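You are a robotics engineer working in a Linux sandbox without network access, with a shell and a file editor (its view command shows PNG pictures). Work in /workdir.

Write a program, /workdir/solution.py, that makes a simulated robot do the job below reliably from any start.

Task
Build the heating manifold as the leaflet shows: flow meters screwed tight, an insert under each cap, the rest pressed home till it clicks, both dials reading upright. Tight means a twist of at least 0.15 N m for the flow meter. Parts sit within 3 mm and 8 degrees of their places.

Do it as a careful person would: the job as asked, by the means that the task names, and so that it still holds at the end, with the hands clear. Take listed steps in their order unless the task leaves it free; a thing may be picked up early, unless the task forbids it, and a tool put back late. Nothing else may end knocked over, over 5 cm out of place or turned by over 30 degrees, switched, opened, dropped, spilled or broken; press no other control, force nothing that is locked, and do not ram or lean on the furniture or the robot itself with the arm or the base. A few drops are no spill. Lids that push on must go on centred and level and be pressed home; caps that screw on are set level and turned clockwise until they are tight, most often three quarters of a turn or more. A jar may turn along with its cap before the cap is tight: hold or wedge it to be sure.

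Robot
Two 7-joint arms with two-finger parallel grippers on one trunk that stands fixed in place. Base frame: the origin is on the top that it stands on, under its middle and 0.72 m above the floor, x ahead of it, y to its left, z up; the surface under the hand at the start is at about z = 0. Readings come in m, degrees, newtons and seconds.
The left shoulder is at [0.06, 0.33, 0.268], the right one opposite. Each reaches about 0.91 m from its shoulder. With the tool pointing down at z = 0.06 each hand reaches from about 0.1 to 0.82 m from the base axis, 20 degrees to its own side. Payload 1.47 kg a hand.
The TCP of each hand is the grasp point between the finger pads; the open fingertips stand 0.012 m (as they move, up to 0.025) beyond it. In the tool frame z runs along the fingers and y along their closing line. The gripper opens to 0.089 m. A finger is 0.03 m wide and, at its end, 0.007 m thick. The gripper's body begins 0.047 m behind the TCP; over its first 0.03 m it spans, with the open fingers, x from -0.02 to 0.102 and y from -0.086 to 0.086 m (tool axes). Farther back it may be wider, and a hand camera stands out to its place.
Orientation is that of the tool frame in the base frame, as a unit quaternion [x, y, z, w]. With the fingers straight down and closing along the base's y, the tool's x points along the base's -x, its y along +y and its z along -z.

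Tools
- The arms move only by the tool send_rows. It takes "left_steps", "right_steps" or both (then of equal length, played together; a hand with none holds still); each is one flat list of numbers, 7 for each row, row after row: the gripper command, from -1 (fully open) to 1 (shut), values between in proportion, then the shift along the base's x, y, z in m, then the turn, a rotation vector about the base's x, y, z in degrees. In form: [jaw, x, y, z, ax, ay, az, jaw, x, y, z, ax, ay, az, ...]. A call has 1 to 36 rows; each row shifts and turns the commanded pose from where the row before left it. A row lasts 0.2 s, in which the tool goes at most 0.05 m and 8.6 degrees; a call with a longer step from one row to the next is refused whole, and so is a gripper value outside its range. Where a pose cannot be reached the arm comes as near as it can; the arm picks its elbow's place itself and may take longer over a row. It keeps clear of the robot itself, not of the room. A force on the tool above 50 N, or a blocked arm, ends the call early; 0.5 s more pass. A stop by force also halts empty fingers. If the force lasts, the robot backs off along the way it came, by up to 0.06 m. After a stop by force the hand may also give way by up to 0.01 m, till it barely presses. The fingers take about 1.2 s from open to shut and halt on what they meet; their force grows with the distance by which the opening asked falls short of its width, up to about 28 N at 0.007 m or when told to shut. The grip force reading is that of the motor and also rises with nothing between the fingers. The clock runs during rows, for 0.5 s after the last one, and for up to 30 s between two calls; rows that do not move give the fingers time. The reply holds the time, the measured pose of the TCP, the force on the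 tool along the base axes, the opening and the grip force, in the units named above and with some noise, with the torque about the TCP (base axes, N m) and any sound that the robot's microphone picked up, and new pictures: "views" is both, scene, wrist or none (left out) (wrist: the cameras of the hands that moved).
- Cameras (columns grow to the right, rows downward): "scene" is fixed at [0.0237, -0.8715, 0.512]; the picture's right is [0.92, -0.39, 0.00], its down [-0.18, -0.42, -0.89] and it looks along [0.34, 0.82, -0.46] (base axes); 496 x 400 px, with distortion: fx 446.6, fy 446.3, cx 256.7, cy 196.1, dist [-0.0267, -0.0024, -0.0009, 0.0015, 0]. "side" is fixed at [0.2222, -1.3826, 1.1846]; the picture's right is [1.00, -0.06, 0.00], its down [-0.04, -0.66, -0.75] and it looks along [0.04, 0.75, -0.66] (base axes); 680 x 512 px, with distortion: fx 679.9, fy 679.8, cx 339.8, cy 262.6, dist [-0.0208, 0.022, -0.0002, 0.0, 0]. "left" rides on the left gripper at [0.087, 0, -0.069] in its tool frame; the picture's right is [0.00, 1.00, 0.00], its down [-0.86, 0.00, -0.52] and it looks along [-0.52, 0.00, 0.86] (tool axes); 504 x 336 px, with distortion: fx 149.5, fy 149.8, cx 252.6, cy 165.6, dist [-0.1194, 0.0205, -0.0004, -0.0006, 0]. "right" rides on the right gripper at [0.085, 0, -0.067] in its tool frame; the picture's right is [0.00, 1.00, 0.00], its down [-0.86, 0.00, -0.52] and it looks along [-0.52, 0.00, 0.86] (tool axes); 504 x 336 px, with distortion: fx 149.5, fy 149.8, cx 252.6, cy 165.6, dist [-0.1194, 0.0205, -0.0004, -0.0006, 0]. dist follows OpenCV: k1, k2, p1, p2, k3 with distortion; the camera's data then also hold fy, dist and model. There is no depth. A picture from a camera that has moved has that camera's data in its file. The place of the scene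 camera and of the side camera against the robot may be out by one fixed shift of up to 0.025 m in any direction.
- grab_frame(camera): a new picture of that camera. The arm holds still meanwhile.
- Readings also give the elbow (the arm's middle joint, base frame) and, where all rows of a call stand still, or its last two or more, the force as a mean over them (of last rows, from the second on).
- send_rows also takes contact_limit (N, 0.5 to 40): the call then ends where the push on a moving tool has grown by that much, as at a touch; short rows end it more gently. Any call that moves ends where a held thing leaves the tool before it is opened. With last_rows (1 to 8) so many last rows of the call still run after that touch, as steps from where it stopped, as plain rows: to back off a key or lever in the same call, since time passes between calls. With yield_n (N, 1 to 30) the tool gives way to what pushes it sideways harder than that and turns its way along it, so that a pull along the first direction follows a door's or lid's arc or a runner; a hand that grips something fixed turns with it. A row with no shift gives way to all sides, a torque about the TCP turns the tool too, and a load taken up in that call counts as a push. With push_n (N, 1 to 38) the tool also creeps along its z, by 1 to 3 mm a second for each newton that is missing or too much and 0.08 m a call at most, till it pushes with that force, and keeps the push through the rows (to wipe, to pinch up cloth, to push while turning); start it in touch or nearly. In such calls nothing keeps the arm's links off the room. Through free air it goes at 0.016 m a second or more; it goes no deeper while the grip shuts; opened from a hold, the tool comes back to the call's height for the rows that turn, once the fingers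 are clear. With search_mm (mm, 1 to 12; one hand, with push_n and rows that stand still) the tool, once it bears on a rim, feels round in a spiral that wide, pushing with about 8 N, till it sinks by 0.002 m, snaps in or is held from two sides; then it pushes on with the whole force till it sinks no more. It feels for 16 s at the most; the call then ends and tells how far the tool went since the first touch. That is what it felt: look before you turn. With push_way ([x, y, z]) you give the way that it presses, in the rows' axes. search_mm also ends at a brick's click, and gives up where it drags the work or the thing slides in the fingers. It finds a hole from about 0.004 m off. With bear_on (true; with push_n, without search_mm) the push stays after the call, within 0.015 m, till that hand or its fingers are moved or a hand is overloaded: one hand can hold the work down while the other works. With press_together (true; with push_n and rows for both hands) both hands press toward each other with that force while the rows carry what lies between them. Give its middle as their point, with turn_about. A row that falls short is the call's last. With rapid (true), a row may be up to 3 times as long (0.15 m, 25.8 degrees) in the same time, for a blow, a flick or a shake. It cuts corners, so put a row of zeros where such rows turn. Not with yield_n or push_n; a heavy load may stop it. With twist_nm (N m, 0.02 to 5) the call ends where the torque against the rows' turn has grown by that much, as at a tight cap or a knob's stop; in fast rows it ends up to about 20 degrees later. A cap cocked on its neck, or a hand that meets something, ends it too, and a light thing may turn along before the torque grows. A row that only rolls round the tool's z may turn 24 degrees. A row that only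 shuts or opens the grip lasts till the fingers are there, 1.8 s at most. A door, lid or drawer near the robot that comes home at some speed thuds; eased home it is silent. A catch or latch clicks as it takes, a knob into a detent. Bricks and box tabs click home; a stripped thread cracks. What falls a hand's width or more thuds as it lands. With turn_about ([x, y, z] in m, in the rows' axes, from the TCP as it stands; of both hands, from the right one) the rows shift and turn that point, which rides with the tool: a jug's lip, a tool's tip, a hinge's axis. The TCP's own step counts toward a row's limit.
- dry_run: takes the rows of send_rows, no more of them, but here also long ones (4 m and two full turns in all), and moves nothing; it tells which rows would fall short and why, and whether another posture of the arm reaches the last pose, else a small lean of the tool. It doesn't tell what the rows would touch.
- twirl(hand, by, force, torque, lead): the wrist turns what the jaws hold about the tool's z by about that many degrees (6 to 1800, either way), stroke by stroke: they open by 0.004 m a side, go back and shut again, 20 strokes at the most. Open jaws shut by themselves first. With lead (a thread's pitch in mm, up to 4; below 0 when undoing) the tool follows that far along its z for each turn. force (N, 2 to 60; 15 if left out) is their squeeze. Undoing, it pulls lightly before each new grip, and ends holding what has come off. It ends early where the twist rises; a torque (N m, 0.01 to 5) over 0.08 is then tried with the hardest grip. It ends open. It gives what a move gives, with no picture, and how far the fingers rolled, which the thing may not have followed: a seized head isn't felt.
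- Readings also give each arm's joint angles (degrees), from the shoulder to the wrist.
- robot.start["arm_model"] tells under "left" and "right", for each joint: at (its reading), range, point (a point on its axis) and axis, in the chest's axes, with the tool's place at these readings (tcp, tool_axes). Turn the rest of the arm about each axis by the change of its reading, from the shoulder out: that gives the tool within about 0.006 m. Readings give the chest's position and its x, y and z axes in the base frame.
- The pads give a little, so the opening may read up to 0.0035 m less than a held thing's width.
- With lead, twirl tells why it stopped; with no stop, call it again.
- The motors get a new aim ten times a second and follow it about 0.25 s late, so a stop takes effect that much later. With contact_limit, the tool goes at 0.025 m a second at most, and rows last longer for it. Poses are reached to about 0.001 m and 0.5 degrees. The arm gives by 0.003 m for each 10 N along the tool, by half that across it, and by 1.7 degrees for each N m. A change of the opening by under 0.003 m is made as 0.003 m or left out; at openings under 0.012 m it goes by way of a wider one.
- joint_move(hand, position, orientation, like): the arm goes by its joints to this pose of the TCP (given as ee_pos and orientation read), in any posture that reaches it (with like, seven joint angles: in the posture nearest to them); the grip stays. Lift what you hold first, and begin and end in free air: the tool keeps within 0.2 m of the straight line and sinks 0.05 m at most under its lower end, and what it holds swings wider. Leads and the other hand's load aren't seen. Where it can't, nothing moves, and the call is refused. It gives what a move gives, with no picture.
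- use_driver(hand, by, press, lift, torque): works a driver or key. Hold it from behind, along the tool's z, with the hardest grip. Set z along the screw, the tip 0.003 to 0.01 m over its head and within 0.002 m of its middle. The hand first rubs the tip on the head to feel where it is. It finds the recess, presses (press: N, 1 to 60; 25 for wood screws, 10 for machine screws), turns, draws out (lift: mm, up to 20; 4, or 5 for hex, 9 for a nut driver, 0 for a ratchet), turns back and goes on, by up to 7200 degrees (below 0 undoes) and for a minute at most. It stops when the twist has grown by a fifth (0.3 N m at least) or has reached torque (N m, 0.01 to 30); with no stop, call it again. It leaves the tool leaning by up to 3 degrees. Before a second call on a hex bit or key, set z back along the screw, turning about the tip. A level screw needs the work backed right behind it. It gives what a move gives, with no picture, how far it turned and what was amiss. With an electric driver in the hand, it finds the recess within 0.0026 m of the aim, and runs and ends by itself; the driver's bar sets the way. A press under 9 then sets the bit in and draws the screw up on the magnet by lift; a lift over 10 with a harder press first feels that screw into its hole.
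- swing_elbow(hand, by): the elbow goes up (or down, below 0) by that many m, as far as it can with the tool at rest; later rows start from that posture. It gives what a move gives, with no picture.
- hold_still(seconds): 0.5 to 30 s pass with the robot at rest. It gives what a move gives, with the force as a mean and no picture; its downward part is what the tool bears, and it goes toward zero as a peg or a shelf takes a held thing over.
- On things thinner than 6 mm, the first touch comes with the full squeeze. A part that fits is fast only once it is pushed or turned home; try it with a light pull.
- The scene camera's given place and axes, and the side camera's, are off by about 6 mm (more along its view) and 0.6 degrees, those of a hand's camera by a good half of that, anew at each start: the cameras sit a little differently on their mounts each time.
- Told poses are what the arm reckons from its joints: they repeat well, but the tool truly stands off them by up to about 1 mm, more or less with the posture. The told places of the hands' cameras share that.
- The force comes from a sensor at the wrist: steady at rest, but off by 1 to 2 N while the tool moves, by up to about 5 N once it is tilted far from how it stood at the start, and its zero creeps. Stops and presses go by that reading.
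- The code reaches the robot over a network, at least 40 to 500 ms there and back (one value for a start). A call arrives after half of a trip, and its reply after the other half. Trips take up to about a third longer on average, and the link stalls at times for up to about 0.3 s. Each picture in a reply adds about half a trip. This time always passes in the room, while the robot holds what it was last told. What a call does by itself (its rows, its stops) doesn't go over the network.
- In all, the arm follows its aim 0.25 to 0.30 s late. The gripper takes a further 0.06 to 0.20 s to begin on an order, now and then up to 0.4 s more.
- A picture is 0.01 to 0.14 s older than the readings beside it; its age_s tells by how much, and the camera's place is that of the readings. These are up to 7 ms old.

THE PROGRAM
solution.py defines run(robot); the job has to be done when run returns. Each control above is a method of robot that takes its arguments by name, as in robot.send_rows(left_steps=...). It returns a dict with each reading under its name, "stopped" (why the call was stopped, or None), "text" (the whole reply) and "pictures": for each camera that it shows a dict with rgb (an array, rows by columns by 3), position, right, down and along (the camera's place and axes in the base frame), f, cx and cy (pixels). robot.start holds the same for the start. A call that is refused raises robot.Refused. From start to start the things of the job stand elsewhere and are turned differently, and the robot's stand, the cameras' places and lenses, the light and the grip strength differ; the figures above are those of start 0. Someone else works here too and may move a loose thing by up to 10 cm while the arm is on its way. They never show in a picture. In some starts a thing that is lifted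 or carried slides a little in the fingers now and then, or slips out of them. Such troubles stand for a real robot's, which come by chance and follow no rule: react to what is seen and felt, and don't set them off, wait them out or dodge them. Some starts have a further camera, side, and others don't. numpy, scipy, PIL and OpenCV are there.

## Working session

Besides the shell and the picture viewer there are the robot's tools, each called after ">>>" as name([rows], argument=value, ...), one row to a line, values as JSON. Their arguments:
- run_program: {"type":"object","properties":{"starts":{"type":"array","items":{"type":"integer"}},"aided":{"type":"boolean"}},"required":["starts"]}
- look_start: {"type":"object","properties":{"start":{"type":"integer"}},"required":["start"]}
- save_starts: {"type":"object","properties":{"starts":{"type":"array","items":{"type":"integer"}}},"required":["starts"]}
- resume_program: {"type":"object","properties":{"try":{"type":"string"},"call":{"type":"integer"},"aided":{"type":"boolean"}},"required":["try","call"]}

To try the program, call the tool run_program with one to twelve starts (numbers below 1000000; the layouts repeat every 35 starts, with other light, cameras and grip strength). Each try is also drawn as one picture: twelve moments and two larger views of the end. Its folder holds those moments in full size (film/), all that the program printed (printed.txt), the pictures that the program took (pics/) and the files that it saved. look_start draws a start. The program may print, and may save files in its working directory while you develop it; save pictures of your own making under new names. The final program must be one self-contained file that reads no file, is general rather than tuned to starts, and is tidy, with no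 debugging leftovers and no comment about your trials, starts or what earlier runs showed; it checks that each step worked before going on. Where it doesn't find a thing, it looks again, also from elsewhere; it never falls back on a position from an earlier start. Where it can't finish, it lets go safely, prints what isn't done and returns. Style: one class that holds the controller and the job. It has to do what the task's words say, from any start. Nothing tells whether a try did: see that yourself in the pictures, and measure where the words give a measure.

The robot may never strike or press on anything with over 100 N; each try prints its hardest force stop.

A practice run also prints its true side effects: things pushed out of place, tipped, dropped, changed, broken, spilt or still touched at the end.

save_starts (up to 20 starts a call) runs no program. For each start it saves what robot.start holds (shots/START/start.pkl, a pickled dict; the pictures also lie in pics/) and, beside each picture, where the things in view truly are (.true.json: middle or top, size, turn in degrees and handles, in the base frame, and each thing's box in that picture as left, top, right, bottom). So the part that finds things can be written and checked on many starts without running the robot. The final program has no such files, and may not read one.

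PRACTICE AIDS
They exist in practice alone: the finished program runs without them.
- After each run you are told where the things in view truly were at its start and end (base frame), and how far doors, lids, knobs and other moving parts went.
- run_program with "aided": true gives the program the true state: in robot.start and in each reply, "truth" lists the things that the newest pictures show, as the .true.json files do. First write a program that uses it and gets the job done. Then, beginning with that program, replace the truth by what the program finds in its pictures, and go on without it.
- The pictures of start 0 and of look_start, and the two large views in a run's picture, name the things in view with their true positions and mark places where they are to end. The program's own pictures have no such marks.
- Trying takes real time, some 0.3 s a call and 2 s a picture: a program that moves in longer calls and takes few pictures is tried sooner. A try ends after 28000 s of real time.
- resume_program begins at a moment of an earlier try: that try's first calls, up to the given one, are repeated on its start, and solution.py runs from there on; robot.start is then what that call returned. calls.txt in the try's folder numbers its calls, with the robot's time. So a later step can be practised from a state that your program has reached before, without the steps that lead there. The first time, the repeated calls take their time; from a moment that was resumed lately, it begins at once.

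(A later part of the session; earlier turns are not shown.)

>>> run_program(starts=[88,96,83,84,85,86,89,90,91,92,94,95])

```text
start 88: the program ran to its end; ended at 992 s after 380 calls; force stops 0; side effects: none; picture: runs/022_start88/film.png
truly, at the start (base frame, m): valve insert middle [0.256, 0.195, 0.024], turned -57.0 degrees; valve insert middle [0.286, 0.149, 0.024], turned -57.0 degrees; valve insert middle [0.315, 0.103, 0.024], turned -57.0 degrees; valve insert middle [0.345, 0.056, 0.024], turned -57.0 degrees; flow meter middle [0.306, 0.228, 0.044], turned -57.0 degrees; blue valve cap middle [0.243, -0.484, 0.015], turned -77.0 degrees; flow meter middle [0.336, 0.181, 0.044], turned -57.0 degrees; blue valve cap middle [0.195, -0.369, 0.015], turned -90.0 degrees; flow meter middle [0.366, 0.135, 0.044], turned -57.0 degrees; blue valve cap middle [0.304, -0.494, 0.015], turned -78.0 degrees; flow meter middle [0.395, 0.088, 0.044], turned -57.0 degrees; blue valve cap middle [0.298, -0.367, 0.015], turned -66.0 degrees; air vent middle [0.167, -0.56, 0.043], turned -62.0 degrees; red thermometer middle [0.113, -0.59, 0.023], turned -62.0 degrees; red handle middle [0.361, -0.425, 0.01], turned -114.0 degrees; air vent middle [0.201, -0.624, 0.043], turned -62.0 degrees
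truly, at the end (base frame, m): valve insert middle [0.258, -0.11, 0.083], turned -88.0 degrees; valve insert middle [0.258, -0.165, 0.083], turned -87.0 degrees; valve insert middle [0.258, -0.22, 0.083], turned -87.0 degrees; valve insert middle [0.258, -0.275, 0.083], turned -72.0 degrees; flow meter middle [0.388, -0.11, 0.097], turned -72.0 degrees; blue valve cap middle [0.258, -0.275, 0.09], turned -32.0 degrees; flow meter middle [0.388, -0.165, 0.097], turned -78.0 degrees; blue valve cap middle [0.258, -0.11, 0.09], turned 180.0 degrees; flow meter middle [0.388, -0.22, 0.097], turned -87.0 degrees; blue valve cap middle [0.258, -0.22, 0.09], turned 13.0 degrees; flow meter middle [0.388, -0.275, 0.097], turned -86.0 degrees; blue valve cap middle [0.258, -0.165, 0.09], turned 9.0 degrees; air vent middle [0.258, -0.338, 0.094], turned -1.0 degrees; red thermometer middle [0.388, -0.048, 0.082], turned -91.0 degrees; red handle middle [0.388, 0.015, 0.081], turned -90.0 degrees; air vent middle [0.388, -0.338, 0.094], turned -1.0 degrees

start 96: the program ran to its end; ended at 1095 s after 395 calls; force stops 0; side effects: none; picture: runs/022_start96/film.png
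truly, at the start (base frame, m): valve insert middle [0.227, 0.21, 0.024], turned -127.0 degrees; valve insert middle [0.194, 0.166, 0.024], turned -127.0 degrees; valve insert middle [0.161, 0.122, 0.024], turned -127.0 degrees; valve insert middle [0.128, 0.078, 0.024], turned -127.0 degrees; flow meter middle [0.275, 0.174, 0.044], turned -127.0 degrees; blue valve cap middle [0.15, -0.408, 0.015], turned -60.0 degrees; flow meter middle [0.242, 0.13, 0.044], turned -127.0 degrees; blue valve cap middle [0.212, -0.358, 0.015], turned -79.0 degrees; flow meter middle [0.209, 0.086, 0.044], turned -127.0 degrees; blue valve cap middle [0.362, -0.39, 0.015], turned -85.0 degrees; flow meter middle [0.176, 0.042, 0.044], turned -127.0 degrees; blue valve cap middle [0.253, -0.426, 0.015], turned -81.0 degrees; air vent middle [0.276, -0.546, 0.043], turned -84.0 degrees; red thermometer middle [0.214, -0.552, 0.023], turned -84.0 degrees; red handle middle [0.364, -0.488, 0.01], turned -87.0 degrees; air vent middle [0.283, -0.617, 0.043], turned -84.0 degrees
truly, at the end (base frame, m): valve insert middle [0.258, -0.11, 0.083], turned -157.0 degrees; valve insert middle [0.258, -0.165, 0.083], turned -156.0 degrees; valve insert middle [0.258, -0.275, 0.083], turned 175.0 degrees; valve insert middle [0.258, -0.22, 0.083], turned 175.0 degrees; flow meter middle [0.388, -0.11, 0.097], turned -154.0 degrees; blue valve cap middle [0.258, -0.11, 0.09], turned 31.0 degrees; flow meter middle [0.388, -0.165, 0.097], turned 178.0 degrees; blue valve cap middle [0.258, -0.165, 0.09], turned -18.0 degrees; flow meter middle [0.388, -0.22, 0.097], turned -170.0 degrees; blue valve cap middle [0.258, -0.22, 0.09], turned -26.0 degrees; flow meter middle [0.388, -0.275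, 0.097], turned -109.0 degrees; blue valve cap middle [0.258, -0.275, 0.09], turned -36.0 degrees; air vent middle [0.258, -0.338, 0.094], turned -38.0 degrees; red thermometer middle [0.388, -0.048, 0.082], turned -89.0 degrees; red handle middle [0.388, 0.015, 0.081], turned -90.0 degrees; air vent middle [0.388, -0.338, 0.094], turned -39.0 degrees

start 83: the program ran to its end; ended at 1137 s after 406 calls; force stops 0; side effects: none; picture: runs/022_start83/film.png
truly, at the start (base frame, m): valve insert middle [0.19, 0.67, 0.024], turned -124.0 degrees; valve insert middle [0.159, 0.624, 0.024], turned -124.0 degrees; valve insert middle [0.129, 0.578, 0.024], turned -124.0 degrees; valve insert middle [0.098, 0.532, 0.024], turned -124.0 degrees; flow meter middle [0.24, 0.636, 0.044], turned -124.0 degrees; blue valve cap middle [0.168, 0.135, 0.015], turned -94.0 degrees; flow meter middle [0.209, 0.59, 0.044], turned -124.0 degrees; blue valve cap middle [0.304, 0.148, 0.015], turned -89.0 degrees; flow meter middle [0.179, 0.545, 0.044], turned -124.0 degrees; blue valve cap middle [0.384, -0.022, 0.015], turned -89.0 degrees; flow meter middle [0.148, 0.499, 0.044], turned -124.0 degrees; blue valve cap middle [0.176, 0.069, 0.015], turned -53.0 degrees; air vent middle [0.297, -0.051, 0.043], turned -74.0 degrees; red thermometer middle [0.237, -0.069, 0.023], turned -74.0 degrees; red handle middle [0.366, 0.093, 0.01], turned -105.0 degrees; air vent middle [0.317, -0.121, 0.043], turned -74.0 degrees
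truly, at the end (base frame, m): valve insert middle [0.258, 0.225, 0.083], turned 146.0 degrees; valve insert middle [0.258, 0.28, 0.083], turned 150.0 degrees; valve insert middle [0.258, 0.39, 0.083], turned -169.0 degrees; flow meter middle [0.388, 0.225, 0.097], turned 147.0 degrees; blue valve cap middle [0.258, 0.28, 0.09], turned -109.0 degrees; flow meter middle [0.388, 0.28, 0.097], turned 179.0 degrees; blue valve cap middle [0.258, 0.39, 0.09], turned -149.0 degrees; flow meter middle [0.388, 0.335, 0.097], turned 164.0 degrees; blue valve cap middle [0.258, 0.225, 0.09], turned -59.0 degrees; flow meter middle [0.388, 0.39, 0.097], turned 173.0 degrees; blue valve cap middle [0.258, 0.335, 0.09], turned -38.0 degrees; air vent middle [0.388, 0.162, 0.094], turned -59.0 degrees; red thermometer middle [0.388, 0.452, 0.082], turned -89.0 degrees; red handle middle [0.388, 0.515, 0.081], turned -90.0 degrees; air vent middle [0.258, 0.162, 0.094], turned -44.0 degrees; blue thermometer middle [0.258, 0.452, 0.082], turned -91.0 degrees

start 84: the program ran to its end; ended at 1687 s after 757 calls; force stops 0; side effects: none; picture: runs/022_start84/film.png
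truly, at the start (base frame, m): valve insert middle [0.227, 0.737, 0.024], turned -69.0 degrees; valve insert middle [0.247, 0.685, 0.024], turned -69.0 degrees; valve insert middle [0.267, 0.634, 0.024], turned -69.0 degrees; valve insert middle [0.288, 0.583, 0.024], turned -69.0 degrees; flow meter middle [0.283, 0.758, 0.044], turned -69.0 degrees; blue valve cap middle [0.128, 0.091, 0.015], turned -102.0 degrees; flow meter middle [0.303, 0.707, 0.044], turned -69.0 degrees; blue valve cap middle [0.224, 0.124, 0.015], turned -95.0 degrees; flow meter middle [0.323, 0.656, 0.044], turned -69.0 degrees; blue valve cap middle [0.333, 0.008, 0.015], turned -59.0 degrees; flow meter middle [0.343, 0.605, 0.044], turned -69.0 degrees; blue valve cap middle [0.343, 0.115, 0.015], turned -59.0 degrees; air vent middle [0.218, -0.054, 0.043], turned -60.0 degrees; red thermometer middle [0.164, -0.085, 0.023], turned -60.0 degrees; red handle middle [0.494, 0.159, 0.01], turned -112.0 degrees; air vent middle [0.254, -0.116, 0.043], turned -60.0 degrees
truly, at the end (base frame, m): valve insert middle [0.193, 0.896, 0.011], turned 37.0 degrees; valve insert middle [0.258, 0.335, 0.083], turned -127.0 degrees; valve insert middle [0.258, 0.28, 0.083], turned -140.0 degrees; valve insert middle [0.258, 0.225, 0.083], turned -129.0 degrees; flow meter middle [0.388, 0.39, 0.097], turned -126.0 degrees; blue valve cap middle [0.128, 0.091, 0.015], turned -102.0 degrees; flow meter middle [0.388, 0.335, 0.097], turned -98.0 degrees; blue valve cap middle [0.258, 0.28, 0.09], turned -65.0 degrees; flow meter middle [0.388, 0.225, 0.097], turned 161.0 degrees; blue valve cap middle [0.258, 0.335, 0.09], turned -44.0 degrees; flow meter middle [0.388, 0.28, 0.097], turned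 -110.0 degrees; blue valve cap middle [0.258, 0.225, 0.09], turned -59.0 degrees; air vent middle [0.388, 0.162, 0.094], turned -59.0 degrees; red thermometer middle [0.388, 0.452, 0.082], turned -89.0 degrees; red handle middle [0.388, 0.515, 0.081], turned -90.0 degrees; air vent middle [0.258, 0.162, 0.094], turned -43.0 degrees
Not done: valve insert on the near bar, port 4
Not done: cap on the near bar, port 4

start 85: the program ran to its end; ended at 1008 s after 417 calls; force stops 0; side effects: none; picture: runs/022_start85/film.png
truly, at the start (base frame, m): valve insert middle [0.169, 0.76, 0.024], turned -90.0 degrees; valve insert middle [0.169, 0.705, 0.024], turned -90.0 degrees; valve insert middle [0.168, 0.65, 0.024], turned -90.0 degrees; valve insert middle [0.168, 0.595, 0.024], turned -90.0 degrees; flow meter middle [0.229, 0.76, 0.044], turned -90.0 degrees; blue valve cap middle [0.179, 0.078, 0.015], turned -93.0 degrees; flow meter middle [0.229, 0.705, 0.044], turned -90.0 degrees; blue valve cap middle [0.113, 0.192, 0.015], turned -100.0 degrees; flow meter middle [0.228, 0.65, 0.044], turned -90.0 degrees; blue valve cap middle [0.41, 0.098, 0.015], turned -82.0 degrees; flow meter middle [0.228, 0.595, 0.044], turned -90.0 degrees; blue valve cap middle [0.321, 0.039, 0.015], turned -64.0 degrees; air vent middle [0.234, -0.09, 0.043], turned -106.0 degrees; red thermometer middle [0.175, -0.073, 0.023], turned -106.0 degrees; red handle middle [0.355, 0.111, 0.01], turned -70.0 degrees; air vent middle [0.215, -0.159, 0.043], turned -106.0 degrees
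truly, at the end (base frame, m): valve insert middle [0.258, 0.225, 0.083], turned 164.0 degrees; valve insert middle [0.258, 0.335, 0.083], turned -151.0 degrees; valve insert middle [0.258, 0.28, 0.083], turned 180.0 degrees; flow meter middle [0.388, 0.39, 0.097], turned -148.0 degrees; blue valve cap middle [0.258, 0.335, 0.09], turned -92.0 degrees; flow meter middle [0.388, 0.225, 0.097], turned -178.0 degrees; blue valve cap middle [0.258, 0.39, 0.09], turned -145.0 degrees; flow meter middle [0.388, 0.28, 0.097], turned -177.0 degrees; blue valve cap middle [0.258, 0.28, 0.09], turned -68.0 degrees; flow meter middle [0.388, 0.335, 0.097], turned -149.0 degrees; blue valve cap middle [0.258, 0.225, 0.09], turned -18.0 degrees; air vent middle [0.388, 0.162, 0.094], turned -91.0 degrees; red thermometer middle [0.388, 0.452, 0.082], turned -90.0 degrees; red handle middle [0.388, 0.515, 0.081], turned -90.0 degrees; air vent middle [0.258, 0.162, 0.094], turned -75.0 degrees; blue thermometer middle [0.258, 0.452, 0.082], turned -90.0 degrees

start 86: the program ran to its end; ended at 1029 s after 392 calls; force stops 0; side effects: none; picture: runs/022_start86/film.png
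truly, at the start (base frame, m): valve insert middle [0.193, 0.675, 0.024], turned -53.0 degrees; valve insert middle [0.226, 0.631, 0.024], turned -53.0 degrees; valve insert middle [0.259, 0.587, 0.024], turned -53.0 degrees; valve insert middle [0.292, 0.543, 0.024], turned -53.0 degrees; flow meter middle [0.241, 0.711, 0.044], turned -53.0 degrees; blue valve cap middle [0.187, 0.024, 0.015], turned -73.0 degrees; flow meter middle [0.274, 0.667, 0.044], turned -53.0 degrees; blue valve cap middle [0.173, 0.16, 0.015], turned -101.0 degrees; flow meter middle [0.307, 0.623, 0.044], turned -53.0 degrees; blue valve cap middle [0.296, 0.019, 0.015], turned -99.0 degrees; flow meter middle [0.34, 0.579, 0.044], turned -53.0 degrees; blue valve cap middle [0.289, 0.107, 0.015], turned -77.0 degrees; air vent middle [0.292, -0.098, 0.043], turned -118.0 degrees; red thermometer middle [0.237, -0.069, 0.023], turned -118.0 degrees; red handle middle [0.358, 0.018, 0.01], turned -113.0 degrees; air vent middle [0.257, -0.162, 0.043], turned -118.0 degrees
truly, at the end (base frame, m): valve insert middle [0.258, 0.335, 0.083], turned -98.0 degrees; valve insert middle [0.258, 0.28, 0.083], turned -113.0 degrees; valve insert middle [0.258, 0.225, 0.083], turned -128.0 degrees; valve insert middle [0.258, 0.39, 0.083], turned -38.0 degrees; flow meter middle [0.388, 0.39, 0.097], turned -97.0 degrees; blue valve cap middle [0.258, 0.28, 0.09], turned -73.0 degrees; flow meter middle [0.388, 0.335, 0.097], turned -111.0 degrees; blue valve cap middle [0.258, 0.39, 0.09], turned -101.0 degrees; flow meter middle [0.388, 0.28, 0.097], turned -113.0 degrees; blue valve cap middle [0.258, 0.335, 0.09], turned -99.0 degrees; flow meter middle [0.388, 0.225, 0.097], turned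 -125.0 degrees; blue valve cap middle [0.258, 0.225, 0.09], turned -47.0 degrees; air vent middle [0.388, 0.162, 0.094], turned -104.0 degrees; red thermometer middle [0.388, 0.452, 0.082], turned -91.0 degrees; red handle middle [0.388, 0.515, 0.081], turned -91.0 degrees; air vent middle [0.258, 0.162, 0.094], turned -89.0 degrees

start 89: the program ran to its end; ended at 1157 s after 401 calls; force stops 0; side effects: none; picture: runs/022_start89/film.png
truly, at the start (base frame, m): valve insert middle [0.12, 0.599, 0.024], turned -60.0 degrees; valve insert middle [0.147, 0.551, 0.024], turned -60.0 degrees; valve insert middle [0.174, 0.504, 0.024], turned -60.0 degrees; valve insert middle [0.202, 0.456, 0.024], turned -60.0 degrees; flow meter middle [0.172, 0.629, 0.044], turned -60.0 degrees; blue valve cap middle [0.12, -0.073, 0.015], turned -83.0 degrees; flow meter middle [0.199, 0.581, 0.044], turned -60.0 degrees; blue valve cap middle [0.133, 0.024, 0.015], turned -118.0 degrees; flow meter middle [0.226, 0.533, 0.044], turned -60.0 degrees; blue valve cap middle [0.244, -0.025, 0.015], turned -95.0 degrees; flow meter middle [0.254, 0.485, 0.044], turned -60.0 degrees; blue valve cap middle [0.298, -0.02, 0.015], turned -90.0 degrees; air vent middle [0.351, -0.204, 0.043], turned -114.0 degrees; red thermometer middle [0.294, -0.179, 0.023], turned -114.0 degrees; red handle middle [0.341, -0.035, 0.01], turned -86.0 degrees; air vent middle [0.322, -0.27, 0.043], turned -114.0 degrees
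truly, at the end (base frame, m): valve insert middle [0.258, 0.125, 0.083], turned 166.0 degrees; valve insert middle [0.258, 0.18, 0.083], turned -150.0 degrees; valve insert middle [0.258, 0.235, 0.083], turned -150.0 degrees; flow meter middle [0.388, 0.125, 0.097], turned -166.0 degrees; blue valve cap middle [0.258, 0.29, 0.09], turned -69.0 degrees; flow meter middle [0.388, 0.18, 0.097], turned -150.0 degrees; blue valve cap middle [0.258, 0.235, 0.09], turned 74.0 degrees; flow meter middle [0.388, 0.235, 0.097], turned -134.0 degrees; blue valve cap middle [0.258, 0.18, 0.09], turned -96.0 degrees; flow meter middle [0.388, 0.29, 0.097], turned -102.0 degrees; blue valve cap middle [0.258, 0.125, 0.09], turned -75.0 degrees; air vent middle [0.388, 0.062, 0.094], turned -84.0 degrees; red thermometer middle [0.388, 0.352, 0.082], turned -90.0 degrees; red handle middle [0.388, 0.415, 0.081], turned -90.0 degrees; air vent middle [0.258, 0.062, 0.094], turned -100.0 degrees; blue thermometer middle [0.258, 0.352, 0.082], turned -90.0 degrees

start 90: the program ran to its end; ended at 1008 s after 393 calls; force stops 0; side effects: none; picture: runs/022_start90/film.png
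truly, at the start (base frame, m): valve insert middle [0.443, 0.379, 0.024], turned -128.0 degrees; valve insert middle [0.409, 0.335, 0.024], turned -128.0 degrees; valve insert middle [0.376, 0.292, 0.024], turned -128.0 degrees; valve insert middle [0.342, 0.249, 0.024], turned -128.0 degrees; flow meter middle [0.49, 0.342, 0.044], turned -128.0 degrees; blue valve cap middle [0.246, -0.387, 0.015], turned -83.0 degrees; flow meter middle [0.457, 0.299, 0.044], turned -128.0 degrees; blue valve cap middle [0.212, -0.247, 0.015], turned -103.0 degrees; flow meter middle [0.423, 0.255, 0.044], turned -128.0 degrees; blue valve cap middle [0.371, -0.424, 0.015], turned -118.0 degrees; flow meter middle [0.389, 0.212, 0.044], turned -128.0 degrees; blue valve cap middle [0.311, -0.315, 0.015], turned -97.0 degrees; air vent middle [0.242, -0.497, 0.043], turned -117.0 degrees; red thermometer middle [0.186, -0.469, 0.023], turned -117.0 degrees; red handle middle [0.455, -0.36, 0.01], turned -99.0 degrees; air vent middle [0.209, -0.561, 0.043], turned -117.0 degrees
truly, at the end (base frame, m): valve insert middle [0.258, -0.175, 0.083], turned 158.0 degrees; valve insert middle [0.258, -0.01, 0.083], turned 165.0 degrees; valve insert middle [0.258, -0.12, 0.083], turned 158.0 degrees; flow meter middle [0.388, -0.175, 0.097], turned 159.0 degrees; blue valve cap middle [0.258, -0.12, 0.09], turned -53.0 degrees; flow meter middle [0.388, -0.12, 0.097], turned -171.0 degrees; blue valve cap middle [0.258, -0.01, 0.09], turned -43.0 degrees; flow meter middle [0.388, -0.065, 0.097], turned -157.0 degrees; blue valve cap middle [0.258, -0.065, 0.09], turned -43.0 degrees; flow meter middle [0.388, -0.01, 0.097], turned -156.0 degrees; blue valve cap middle [0.258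, -0.175, 0.09], turned -111.0 degrees; air vent middle [0.258, -0.238, 0.094], turned -43.0 degrees; red thermometer middle [0.388, 0.052, 0.082], turned -90.0 degrees; red handle middle [0.388, 0.115, 0.081], turned -90.0 degrees; air vent middle [0.388, -0.238, 0.094], turned -41.0 degrees; blue thermometer middle [0.258, 0.052, 0.082], turned -91.0 degrees

start 91: the program ran to its end; ended at 984 s after 406 calls; force stops 0; side effects: none; picture: runs/022_start91/film.png
truly, at the start (base frame, m): valve insert middle [0.209, 0.559, 0.024], turned -66.0 degrees; valve insert middle [0.231, 0.509, 0.024], turned -66.0 degrees; valve insert middle [0.253, 0.459, 0.024], turned -66.0 degrees; valve insert middle [0.275, 0.408, 0.024], turned -66.0 degrees; flow meter middle [0.264, 0.583, 0.044], turned -66.0 degrees; blue valve cap middle [0.134, -0.142, 0.015], turned -69.0 degrees; flow meter middle [0.286, 0.533, 0.044], turned -66.0 degrees; blue valve cap middle [0.2, -0.109, 0.015], turned -116.0 degrees; flow meter middle [0.308, 0.482, 0.044], turned -66.0 degrees; blue valve cap middle [0.277, -0.187, 0.015], turned -107.0 degrees; flow meter middle [0.33, 0.432, 0.044], turned -66.0 degrees; blue valve cap middle [0.279, -0.1, 0.015], turned -82.0 degrees; air vent middle [0.42, -0.29, 0.043], turned -87.0 degrees; red thermometer middle [0.358, -0.293, 0.023], turned -87.0 degrees; red handle middle [0.358, -0.15, 0.01], turned -102.0 degrees; air vent middle [0.424, -0.362, 0.043], turned -87.0 degrees
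truly, at the end (base frame, m): valve insert middle [0.258, 0.025, 0.083], turned -156.0 degrees; valve insert middle [0.258, 0.19, 0.083], turned -142.0 degrees; valve insert middle [0.258, 0.135, 0.083], turned -142.0 degrees; valve insert middle [0.258, 0.08, 0.083], turned -126.0 degrees; flow meter middle [0.388, 0.19, 0.097], turned -153.0 degrees; blue valve cap middle [0.258, 0.19, 0.09], turned -70.0 degrees; flow meter middle [0.388, 0.135, 0.097], turned -153.0 degrees; blue valve cap middle [0.258, 0.08, 0.09], turned -102.0 degrees; flow meter middle [0.388, 0.08, 0.097], turned -141.0 degrees; blue valve cap middle [0.258, 0.135, 0.09], turned -92.0 degrees; flow meter middle [0.388, 0.025, 0.097], turned -126.0 degrees; blue valve cap middle [0.258, 0.025, 0.09], turned -81.0 degrees; air vent middle [0.388, -0.038, 0.094], turned -56.0 degrees; red thermometer middle [0.388, 0.252, 0.082], turned -89.0 degrees; red handle middle [0.388, 0.315, 0.081], turned -90.0 degrees; air vent middle [0.258, -0.038, 0.094], turned -27.0 degrees

start 92: the program ran to its end; ended at 1093 s after 437 calls; force stops 0; side effects: none; picture: runs/022_start92/film.png
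truly, at the start (base frame, m): valve insert middle [0.203, 0.443, 0.024], turned -73.0 degrees; valve insert middle [0.22, 0.39, 0.024], turned -73.0 degrees; valve insert middle [0.236, 0.338, 0.024], turned -73.0 degrees; valve insert middle [0.252, 0.285, 0.024], turned -73.0 degrees; flow meter middle [0.26, 0.461, 0.044], turned -73.0 degrees; blue valve cap middle [0.145, -0.277, 0.015], turned -84.0 degrees; flow meter middle [0.277, 0.408, 0.044], turned -73.0 degrees; blue valve cap middle [0.203, -0.276, 0.015], turned -94.0 degrees; flow meter middle [0.293, 0.356, 0.044], turned -73.0 degrees; blue valve cap middle [0.207, -0.341, 0.015], turned -60.0 degrees; flow meter middle [0.31, 0.303, 0.044], turned -73.0 degrees; blue valve cap middle [0.315, -0.301, 0.015], turned -62.0 degrees; air vent middle [0.244, -0.426, 0.043], turned -103.0 degrees; red thermometer middle [0.184, -0.411, 0.023], turned -103.0 degrees; red handle middle [0.436, -0.219, 0.01], turned -109.0 degrees; air vent middle [0.228, -0.496, 0.043], turned -103.0 degrees
truly, at the end (base frame, m): valve insert middle [0.258, 0.04, 0.083], turned -162.0 degrees; valve insert middle [0.258, -0.015, 0.083], turned -117.0 degrees; valve insert middle [0.258, -0.07, 0.083], turned -122.0 degrees; valve insert middle [0.258, -0.125, 0.083], turned -87.0 degrees; flow meter middle [0.388, -0.07, 0.097], turned -147.0 degrees; blue valve cap middle [0.258, 0.04, 0.09], turned -84.0 degrees; flow meter middle [0.388, 0.04, 0.097], turned -162.0 degrees; blue valve cap middle [0.258, -0.125, 0.09], turned -79.0 degrees; flow meter middle [0.388, -0.015, 0.097], turned -115.0 degrees; blue valve cap middle [0.258, -0.015, 0.09], turned -29.0 degrees; flow meter middle [0.388, -0.125, 0.097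], turned -116.0 degrees; blue valve cap middle [0.258, -0.07, 0.09], turned -77.0 degrees; air vent middle [0.258, -0.188, 0.094], turned -31.0 degrees; red thermometer middle [0.388, 0.102, 0.082], turned -90.0 degrees; red handle middle [0.388, 0.165, 0.081], turned -90.0 degrees; air vent middle [0.388, -0.188, 0.094], turned -42.0 degrees

start 94: the program ran to its end; ended at 1015 s after 402 calls; force stops 0; side effects: none; picture: runs/022_start94/film.png
truly, at the start (base frame, m): valve insert middle [0.349, 0.349, 0.024], turned -113.0 degrees; valve insert middle [0.327, 0.299, 0.024], turned -113.0 degrees; valve insert middle [0.305, 0.248, 0.024], turned -113.0 degrees; valve insert middle [0.284, 0.198, 0.024], turned -113.0 degrees; flow meter middle [0.404, 0.326, 0.044], turned -113.0 degrees; blue valve cap middle [0.326, -0.259, 0.015], turned -101.0 degrees; flow meter middle [0.382, 0.275, 0.044], turned -113.0 degrees; blue valve cap middle [0.218, -0.254, 0.015], turned -87.0 degrees; flow meter middle [0.36, 0.225, 0.044], turned -113.0 degrees; blue valve cap middle [0.239, -0.365, 0.015], turned -117.0 degrees; flow meter middle [0.339, 0.174, 0.044], turned -113.0 degrees; blue valve cap middle [0.298, -0.32, 0.015], turned -90.0 degrees; air vent middle [0.316, -0.477, 0.043], turned -64.0 degrees; red thermometer middle [0.261, -0.504, 0.023], turned -64.0 degrees; red handle middle [0.344, -0.372, 0.01], turned -85.0 degrees; air vent middle [0.348, -0.542, 0.043], turned -64.0 degrees
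truly, at the end (base frame, m): valve insert middle [0.258, -0.175, 0.083], turned 172.0 degrees; valve insert middle [0.258, -0.12, 0.083], turned -174.0 degrees; valve insert middle [0.258, -0.065, 0.083], turned -144.0 degrees; valve insert middle [0.258, -0.01, 0.083], turned -143.0 degrees; flow meter middle [0.388, -0.065, 0.097], turned -171.0 degrees; blue valve cap middle [0.258, -0.175, 0.09], turned -101.0 degrees; flow meter middle [0.388, -0.01, 0.097], turned -112.0 degrees; blue valve cap middle [0.258, -0.01, 0.09], turned -27.0 degrees; flow meter middle [0.388, -0.175, 0.097], turned -157.0 degrees; blue valve cap middle [0.258, -0.065, 0.09], turned -87.0 degrees; flow meter middle [0.388, -0.12, 0.097], turned -139.0 degrees; blue valve cap middle [0.258, -0.12, 0.09], turned -90.0 degrees; air vent middle [0.388, -0.238, 0.094], turned -18.0 degrees; red thermometer middle [0.388, 0.052, 0.082], turned -89.0 degrees; red handle middle [0.388, 0.115, 0.081], turned -90.0 degrees; air vent middle [0.258, -0.238, 0.094], turned -19.0 degrees

start 95: the program ran to its end; ended at 1059 s after 429 calls; force stops 0; side effects: none; picture: runs/022_start95/film.png
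truly, at the start (base frame, m): valve insert middle [0.154, 0.653, 0.024], turned -93.0 degrees; valve insert middle [0.151, 0.598, 0.024], turned -93.0 degrees; valve insert middle [0.148, 0.543, 0.024], turned -93.0 degrees; valve insert middle [0.146, 0.488, 0.024], turned -93.0 degrees; flow meter middle [0.214, 0.65, 0.044], turned -93.0 degrees; blue valve cap middle [0.138, -0.047, 0.015], turned -121.0 degrees; flow meter middle [0.211, 0.595, 0.044], turned -93.0 degrees; blue valve cap middle [0.18, 0.047, 0.015], turned -112.0 degrees; flow meter middle [0.208, 0.54, 0.044], turned -93.0 degrees; blue valve cap middle [0.419, -0.014, 0.015], turned -54.0 degrees; flow meter middle [0.206, 0.485, 0.044], turned -93.0 degrees; blue valve cap middle [0.278, -0.051, 0.015], turned -104.0 degrees; air vent middle [0.374, -0.21, 0.043], turned -120.0 degrees; red thermometer middle [0.32, -0.179, 0.023], turned -120.0 degrees; red handle middle [0.461, 0.085, 0.01], turned -96.0 degrees; air vent middle [0.337, -0.273, 0.043], turned -120.0 degrees
truly, at the end (base frame, m): valve insert middle [0.258, 0.125, 0.083], turned 161.0 degrees; valve insert middle [0.258, 0.18, 0.083], turned 177.0 degrees; valve insert middle [0.258, 0.235, 0.083], turned 179.0 degrees; valve insert middle [0.258, 0.29, 0.083], turned -168.0 degrees; flow meter middle [0.388, 0.125, 0.097], turned 179.0 degrees; blue valve cap middle [0.258, 0.18, 0.09], turned -91.0 degrees; flow meter middle [0.388, 0.18, 0.097], turned -167.0 degrees; blue valve cap middle [0.258, 0.235, 0.09], turned -66.0 degrees; flow meter middle [0.388, 0.235, 0.097], turned 179.0 degrees; blue valve cap middle [0.258, 0.29, 0.09], turned -24.0 degrees; flow meter middle [0.388, 0.29, 0.097], turned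 -180.0 degrees; blue valve cap middle [0.258, 0.125, 0.09], turned -89.0 degrees; air vent middle [0.388, 0.062, 0.094], turned -75.0 degrees; red thermometer middle [0.388, 0.352, 0.082], turned -90.0 degrees; red handle middle [0.388, 0.415, 0.081], turned -90.0 degrees; air vent middle [0.258, 0.062, 0.094], turned -75.0 degrees
```

```bash
cd /workdir/runs; cat ../src/sm.sh ../src/rs.sh; W=130 N=6 sh ../src/sm.sh 022_* | head -70; sh ../src/rs.sh 022_start84 | head -60
```

```text
# short summary of troubles in runs
for d in "$@"; do echo "== $d"; grep -E "MISSED|NOT |LOST|ASIDE|NO WAY|REFUSED|PULLED|PUT DOWN|left the tool|leaves|passed its limit|blocked|LYING|REGRIP|SLIP|FOUND|RESCUE" $d/log.txt | sed -E "s/'head pan, tilt': \[[^]]*\]//; s/ +/ /g" | cut -c1-${W:-110} | head -${N:-8}; done
# short story of the recoveries in runs
for d in "$@"; do echo "== $d"; grep -E "SLIP|TRUTH|FOUND|RESCUE|MISSED|NOT |PUT DOWN|NO WAY|REGRIP|stray|left the tool|blocked" $d/log.txt | python3 -c "
import sys,re
out=[]
for l in sys.stdin:
    l=re.sub(r'\s+',' ',l).strip();t=l.split(' ');k=t[1]
    if k=='SLIP': out.append('\n'+t[0]+' '+' '.join(t[2:4])[:9]+' '+re.search(r' (\d\.\d+) \[',l).group(1))
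    elif k=='TRUTH': pass
    elif k=='stray': out.append('s'+t[-1])
    elif k=='truth': out.append('[true '+t[-1]+' e'+str(round(max(abs(float(x)) for x in re.search(r'\[(.*?)\]',l).group(1).split())))+']')
    elif k=='RESCUE': out.append(t[2][0]+t[3]+'>'+t[4])
    else: out.append(' '.join(t[1:3]) if k in('NO','NOT','PUT') else k[:9])
print(' '.join(out))
"; done
== 022_start83
442.2 REFUSED [ -2.3 -53.9 -45.7 154.9 150.9 -14.9 -98.3] [-10.3 -19. -0. 151.9 0.2 47.3 -85.5]
444.0 REFUSED [ 1.8 -53.2 -50.2 156.1 149.6 -12.3 -97.6] [-10.3 -19. -0. 151.9 0.2 47.3 -85.5]
444.0 REFUSED [ 1.8 -53.2 -50.2 156.1 149.6 -12.3 -97.6] [ -49.6 -25. 0. 115. 153.4 85. -102.4]
444.0 REFUSED [ 1.8 -53.2 -50.2 156.1 149.6 -12.3 -97.6] [ -4. -35.8 -26. 153.5 76.8 17.5 -94. ]
444.0 REFUSED [ 1.8 -53.2 -50.2 156.1 149.6 -12.3 -97.6] [ -4. -55.8 -26. 153.5 76.8 37.5 -94. ]
448.3 REFUSED [ -6.6 -59.8 -53.6 153.7 143.8 9.1 -87.4] [-10.3 -19. -0. 151.9 0.2 47.3 -85.5]
== 022_start84
669.7 send_rows l [0.2292 0.7424 0.097 ] [-64 17 -3 116 -1 62 -6] F [0.0, -0.2, 0.8] w 0.0 {'stopped': 'the held thing left the to
669.7 LOST valve insert
759.3 NOT FOUND
977.9 NOT FOUND
1570.1 RESCUE left 78 78 (0, 0, -0.009, 0.008) 2 [0.3796 0.7886 0.0108] [ -75.1 30.5 -0. 100.3 -0.3 49.3 -135. ]
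1583.9 send_rows l [0.2083 0.8902 0.0708] [ -76 31 0 101 0 47 -136] F [-0.4, -0.2, 1.5] w 0.0 {'stopped': 'the held thing left the
== 022_start85
773.8 ASIDE red 162.23 46.11
== 022_start86
== 022_start88
== 022_start89
1079.5 REFUSED [ 48. 21.2 2.1 115.6 -16.4 53. -44.4] [ 25. -31.3 1. 133.6 70.3 38.9 32.6]
1115.9 NOT SEATED [-1.1 0.4 7.8]
== 022_start90
== 022_start91
== 022_start92
33.0 ASIDE red inf 74.5
764.4 MISSED
800.3 REFUSED [ 63.8 2.6 2.3 107.9 14.4 75.8 7.4] [71.9 44.2 -0. 78.2 29.5 70.6 58.5]
802.4 REFUSED [69.2 40.2 3.1 75. 27. 76.7 62.6] [71.9 44.2 -0. 78.2 29.5 70.6 58.5]
804.7 REFUSED [74.6 53.6 5.5 59.6 -4.4 67. 4.1] [71.9 44.2 -0. 78.2 29.5 70.6 58.5]
804.7 NO WAY left [74.6 53.6 5.5 59.6 -4.4 67. 4.1] [71.9 44.2 -0. 78.2 29.5 70.6 58.5]
== 022_start94
== 022_start95
33.8 ASIDE red 163.95 46.14
439.7 REFUSED [ 30.9 -22.4 -63.6 151.3 150.2 -43.6 36.5] [ 13.4 -35.2 -23.4 149.2 79.8 20.1 27.1]
439.7 REFUSED [ 30.9 -22.4 -63.6 151.3 150.2 -43.6 36.5] [ 19. -36.3 -31.8 152.1 74.8 16.7 52. ]
439.7 REFUSED [ 30.9 -22.4 -63.6 151.3 150.2 -43.6 36.5] [ 19. -56.3 -31.8 152.1 74.8 36.7 52. ]
442.5 REFUSED [ 20.6 -34.8 -44. 139.1 155.1 -70. 36.1] [ 16.7 -48.9 -26.7 123.1 71.2 7.6 25.9]
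446.2 REFUSED [ 49.8 -22.8 -60.6 146.8 162. 5.4 84.1] [ 7.9 -21.9 5. 143.6 26.8 30.5 51. ]
== 022_start96
815.0 REFUSED [ 67.3 11.9 1.5 103.8 -1.3 64.1 129.4] [ 77.2 67.6 -0. 36.5 16.4 71.9 -76.5]
816.8 REFUSED [ 66.9 10.2 1.9 94.4 -1.2 75.3 129.3] [ 77.2 67.6 -0. 36.5 16.4 71.9 -76.5]
818.6 REFUSED [ 66.4 3.5 2.1 109.1 -1.1 67.4 129.1] [ 77.2 67.6 -0. 36.5 16.4 71.9 -76.5]
818.6 NO WAY left [ 66.4 3.5 2.1 109.1 -1.1 67.4 129.1] [ 77.2 67.6 -0. 36.5 16.4 71.9 -76.5]
== 022_start84
send_rows s-0.32 s-0.0 s-0.06 NOT FOUND s-0.34 s0.03 s-0.1 s-0.04 s-0.13 s-0.13 NOT FOUND s-0.06 s-0.14 s0.0 s0.69 l78>78 send_rows s-0.73 s-0.36 s-0.1 s-0.14 NOT FOUND
```

```bash
cd /workdir/runs; awk '$1>660 && $1<765' 022_start84/log.txt | grep -v " view \|joint_move" | cut -c1-170 | head -40; echo ...; awk '$1>1540 && $1<1690' 022_start84/log.txt | grep -v " view " | cut -c1-150 | head -40
```

```text
666.0     send_rows l [0.2293 0.7423 0.0551] [-65  21  -2 118  -1  55  -6]  F [0.1, 0.1, 1.0] w 0.0336 
666.0 low [ 0.4981  0.4811 -0.1302] 0.8 51 -0.0
667.7     send_rows l [0.2295 0.7423 0.0549] [-65  21  -2 118  -1  56  -6]  F [0.2, -0.4, 1.0] w 0.022 
669.7     send_rows l [0.2292 0.7424 0.097 ] [-64  17  -3 116  -1  62  -6]  F [0.0, -0.2, 0.8] w 0.0 {'stopped': 'the held thing left the tool'}
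669.7 LOST valve insert
669.7 TRUTH []
672.1 patch [0.209  0.8911 0.02  ] 0.49
693.2 patch [0.2748 0.2899 0.02  ] 0.21
700.4 stray valve insert [0.2579 0.2815 0.0117] [50.9 78. ] -96 [0.2568 0.2801 0.0089] [32.3 60.5] -82 -0.32
709.2 patch [0.2742 0.2281 0.02  ] 0.23
715.2 stray valve insert [0.2592 0.2241 0.0118] [ 75. 126.] -36 [0.2519 0.224  0.0023] [ 9.6 42.4] -1 -0.0
715.2 patch [0.2742 0.3881 0.02  ] 0.2
724.5 stray valve insert [0.259  0.3912 0.0117] [309.1  78. ] -56 [0.2562 0.3921 0.0065] [334.  30.] -15 -0.06
759.3 NOT FOUND
...
1540.2     joint_move l [0.3284 0.2522 0.125 ] [ 15 -30   1 163   1  47  46] 1.0 F [-0.5, 0.0, 1.6] w 0.0256 
1540.2 stray valve insert [0.2575 0.2789 0.0118] [196. 126.] -9 [0.2622 0.282  0.0158] [ 3.7 31.1] 1 0.0
1544.3     joint_move l [0.3491 0.3461 0.2278] [ -3 -37   0 149   0  67  57] 1.0 F [-0.5, -0.1, 1.5] w 0.0256 
1546.5     joint_move l [0.4198 0.4786 0.2   ] [-22 -13  -1 136   0  58  67] 1.0 F [-0.8, -0.2, 1.9] w 0.0256 
1550.2     joint_move l [0.2061 0.0911 0.2007] [ 57 -38   2 154   1  63  -2] 2.0 F [-0.7, 0.0, 1.7] w 0.0256 
1552.8     joint_move l [0.3302 0.354  0.265 ] [ -5 -42   1 146   0  76  10] 0.0 F [-0.8, -0.1, 1.7] w 0.0256 
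1555.1     joint_move l [0.1992 0.6806 0.2001] [-69 -16   0 138   0  58  21] 1.0 F [-0.7, 0.1, 1.4] w 0.0256 
1558.4     joint_move l [0.4024 0.1098 0.2002] [ 32 -10   0 132   0  58   3] 0.0 F [-0.7, -0.1, 1.7] w 0.0256 
1560.6     joint_move l [0.4512 0.3744 0.296 ] [ -6 -17  -1 123   0  74   8] 1.0 F [-0.8, 0.0, 1.5] w 0.0256 
1562.3     joint_move l [0.4103 0.6836 0.1999] [-45   7   0 113   0  60  15] 0.0 F [-0.7, 0.0, 1.7] w 0.0256 
1562.3 patch [0.2163 0.8896 0.02  ] 0.53
1565.1     joint_move l [0.2336 0.8797 0.1252] [-72  26  -1  99   0  55  78] 1.0 F [-0.5, -0.1, 1.6] w 0.0256 
1567.8     joint_move l [0.411  0.6821 0.2014] [-48   7   3 113   0  60  16] 2.0 F [-1.0, -0.1, 1.7] w 0.0256 
1570.1     joint_move l [0.199  0.8797 0.1249] [-73  24  -3 102   1  54 -46] 3.0 F [0.0, -0.4, 1.6] w 0.0256 
1570.1 stray valve insert [0.2039 0.8984 0.0117] [120.  78.] 743 [0.2039 0.8984 0.0117] [120.  78.] 743 0.69
1570.1 RESCUE left 78 78 (0, 0, -0.009, 0.008) 2 [0.3796 0.7886 0.0108] [ -75.1   30.5   -0.   100.3   -0.3   49.3 -135. ]
1574.2     send_rows l [0.1991 0.8796 0.1252] [-73  24  -3 102   1  54 -46]  F [-0.1, -0.4, 1.6] w 0.0304 
1576.9     joint_move l [0.2087 0.8901 0.0837] [ -75   30    0  100    0   50 -135] 0.0 F [-0.6, -0.5, 1.4] w 0.0304 
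1580.0     send_rows l [0.2086 0.8916 0.0291] [ -75   36    0  101    0   43 -135]  F [-0.5, 0.1, 1.8] w 0.0304 
1580.9     send_rows l [0.2086 0.8899 0.0292] [ -75   36    0  102    0   43 -135]  F [-0.6, 0.0, 1.3] w 0.0304 
1582.4     send_rows l [0.2085 0.8898 0.0291] [ -76   36    0  102    0   42 -136]  F [-0.7, -0.3, 1.5] w 0.0216 
1583.9     send_rows l [0.2083 0.8902 0.0708] [ -76   31    0  101    0   47 -136]  F [-0.4, -0.2, 1.5] w 0.0 {'stopped': 'the held thing left the too
1583.9 LOST valve insert
1583.9 TRUTH []
1586.8     joint_move l [0.1918 0.88   0.1999] [-75  20  -2  96   1  64 -47] 2.0 F [-0.4, -0.1, 1.3] w 0.0 
1586.8 patch [0.1978 0.898  0.02  ] 0.44
1590.0     joint_move l [0.311  0.5276 0.5439] [-36 -15  -2  78   0 117 -23] 2.0 F [-0.6, -0.2, 1.6] w 0.0 
1591.6     joint_move l [0.2463 0.3302 0.6279] [  0 -20   0  59   0 140   0] 1.0 F [-0.3, 0.1, 1.3] w 0.0 
1593.7     joint_move l [0.3194 0.5239 0.5459] [-35 -14  -1  76   0 118  39] 2.0 F [-0.6, 0.0, 1.5] w 0.0 
1595.7     joint_move l [0.2252 0.8809 0.1984] [-71  22  -2  93   1  65  76] 2.0 F [-0.7, -0.4, 1.3] w 0.0 
1595.7 patch [0.2452 0.7769 0.02  ] 0.15
1597.6     joint_move l [0.2629 0.7667 0.1244] [-64  10  -1 123   0  47  84] 1.0 F [-0.5, -0.1, 1.7] w 0.0 
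1600.6     joint_move l [0.2353 0.7597 0.1251] [-70   7   2 127   0  46  -8] 2.0 F [-0.4, -0.2, 1.7] w 0.0 
1600.6 stray valve insert [0.2441 0.7711 0.0117] [193.8  78. ] -576 [ 0.2452  0.7587 -0.0178] [97.7 13.7] -370 -0.73
1606.5     joint_move l [0.1903 0.6832 0.1996] [-70 -16   0 139   0  57 -10] 1.0 F [-0.6, -0.2, 1.7] w 0.0 
1610.0     joint_move l [0.4021 0.7097 0.2007] [-47   9  -1 110   0  60 -78] 1.0 F [-0.7, 0.0, 1.5] w 0.0 
1613.7     joint_move l [0.25   0.5344 0.2003] [-47 -38   0 155   0  63  43] 1.0 F [-0.5, 0.1, 1.5] w 0.0 
1616.4     joint_move l [0.3996 0.5002 0.2001] [-26 -16  -1 138   0  58 -26] 1.0 F [-0.7, 0.1, 1.5] w 0.0 
1616.4 patch [0.2756 0.2922 0.02  ] 0.23
1619.2     joint_move l [0.3407 0.384  0.2261] [-10 -38  -1 150   0  67 -56] 1.0 F [-0.4, 0.1, 1.5] w 0.0 
```

View /workdir/runs/022_start84/film.png

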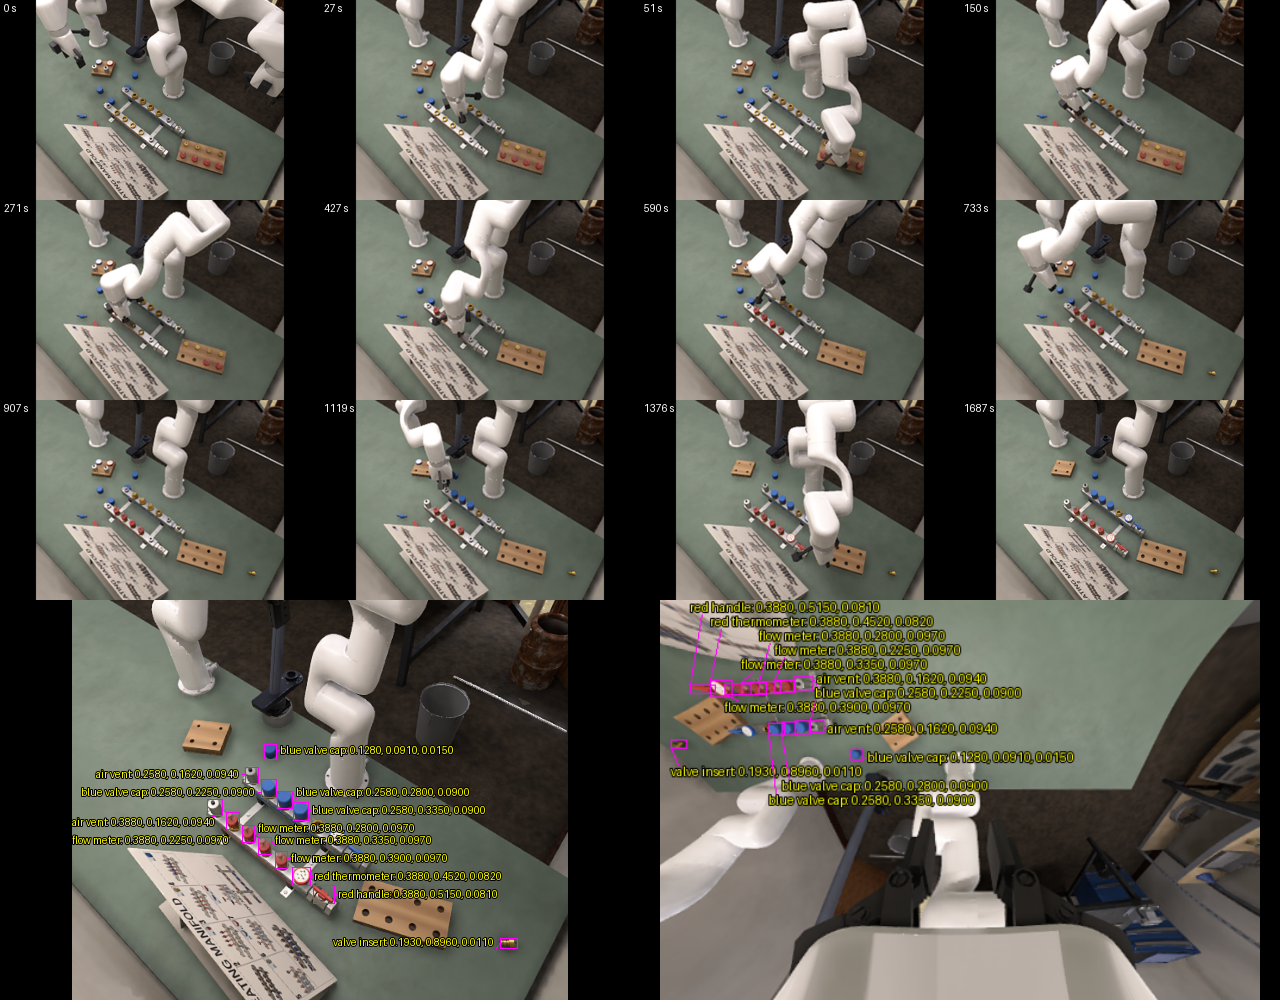

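```bash
cd /workdir/runs; awk '$1>669 && $1<694' 022_start84/log.txt | cut -c1-150; cat ../src/t_pic.py; cd ../src; python t_pic.py 022_84:680:3
```

```text
669.7     send_rows l [0.2292 0.7424 0.097 ] [-64  17  -3 116  -1  62  -6]  F [0.0, -0.2, 0.8] w 0.0 {'stopped': 'the held thing left the tool'}
669.7 LOST valve insert
669.7 view left
669.7 TRUTH []
672.1     joint_move l [0.219  0.7251 0.2001] [-64  -6  -4 129  -1  58  -8] 4.0 F [-0.3, 0.0, 0.7] w 0.0 
672.1 view left
672.1 patch [0.209  0.8911 0.02  ] 0.49
676.0     joint_move l [0.2468 0.3301 0.6282] [  0 -20   0  59   0 140   0] 1.0 F [-0.2, 0.0, 1.1] w 0.0 
679.1     joint_move l [0.2459 0.7327 0.1998] [-59  -3  -6 125   0  58  85] 6.0 F [0.0, 0.1, 0.8] w 0.0 
679.1 view left
682.3     joint_move l [0.1899 0.6827 0.1993] [-67 -16  -2 139  -1  58  -9] 3.0 F [-0.1, -0.2, 0.9] w 0.0 
682.3 view left
685.8     joint_move l [0.402  0.71   0.1996] [-52   9   4 110  -1  60 -77] 4.0 F [-0.3, -0.2, 0.7] w 0.0 
685.8 view left
690.5     joint_move l [0.251  0.5347 0.1998] [-47 -38   0 155   0  63  43] 1.0 F [-0.4, -0.2, 0.9] w 0.0 
690.5 view left
693.2     joint_move l [0.4008 0.4999 0.2002] [-25 -15  -1 138   0  58 -26] 1.0 F [-0.4, -0.4, 0.9] w 0.0 
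693.2 view left
693.2 patch [0.2748 0.2899 0.02  ] 0.21
"""t_pic.py RUN:clock[:n] : the last n whole views up to a time"""
from hv import *
R={};ims=[]
for arg in sys.argv[1:]:
    name,clock,*n=arg.split(':');name=name.replace('_','_start');r=R.get(name) or Run(name);R[name]=r
    for it in [it for it in r.items if it.clock<=float(clock)][-int(n[0] if n else 1):]:
        v=r.view(it);ims.append(draw(r.b,v,[],None,sc=1));cv2.putText(ims[-1],f'{name[-7:]} {it.clock} {v.tool[:3,3].round(2)}',(2,12),0,.45,(255,255,0),1)
sheet(ims,3)
```

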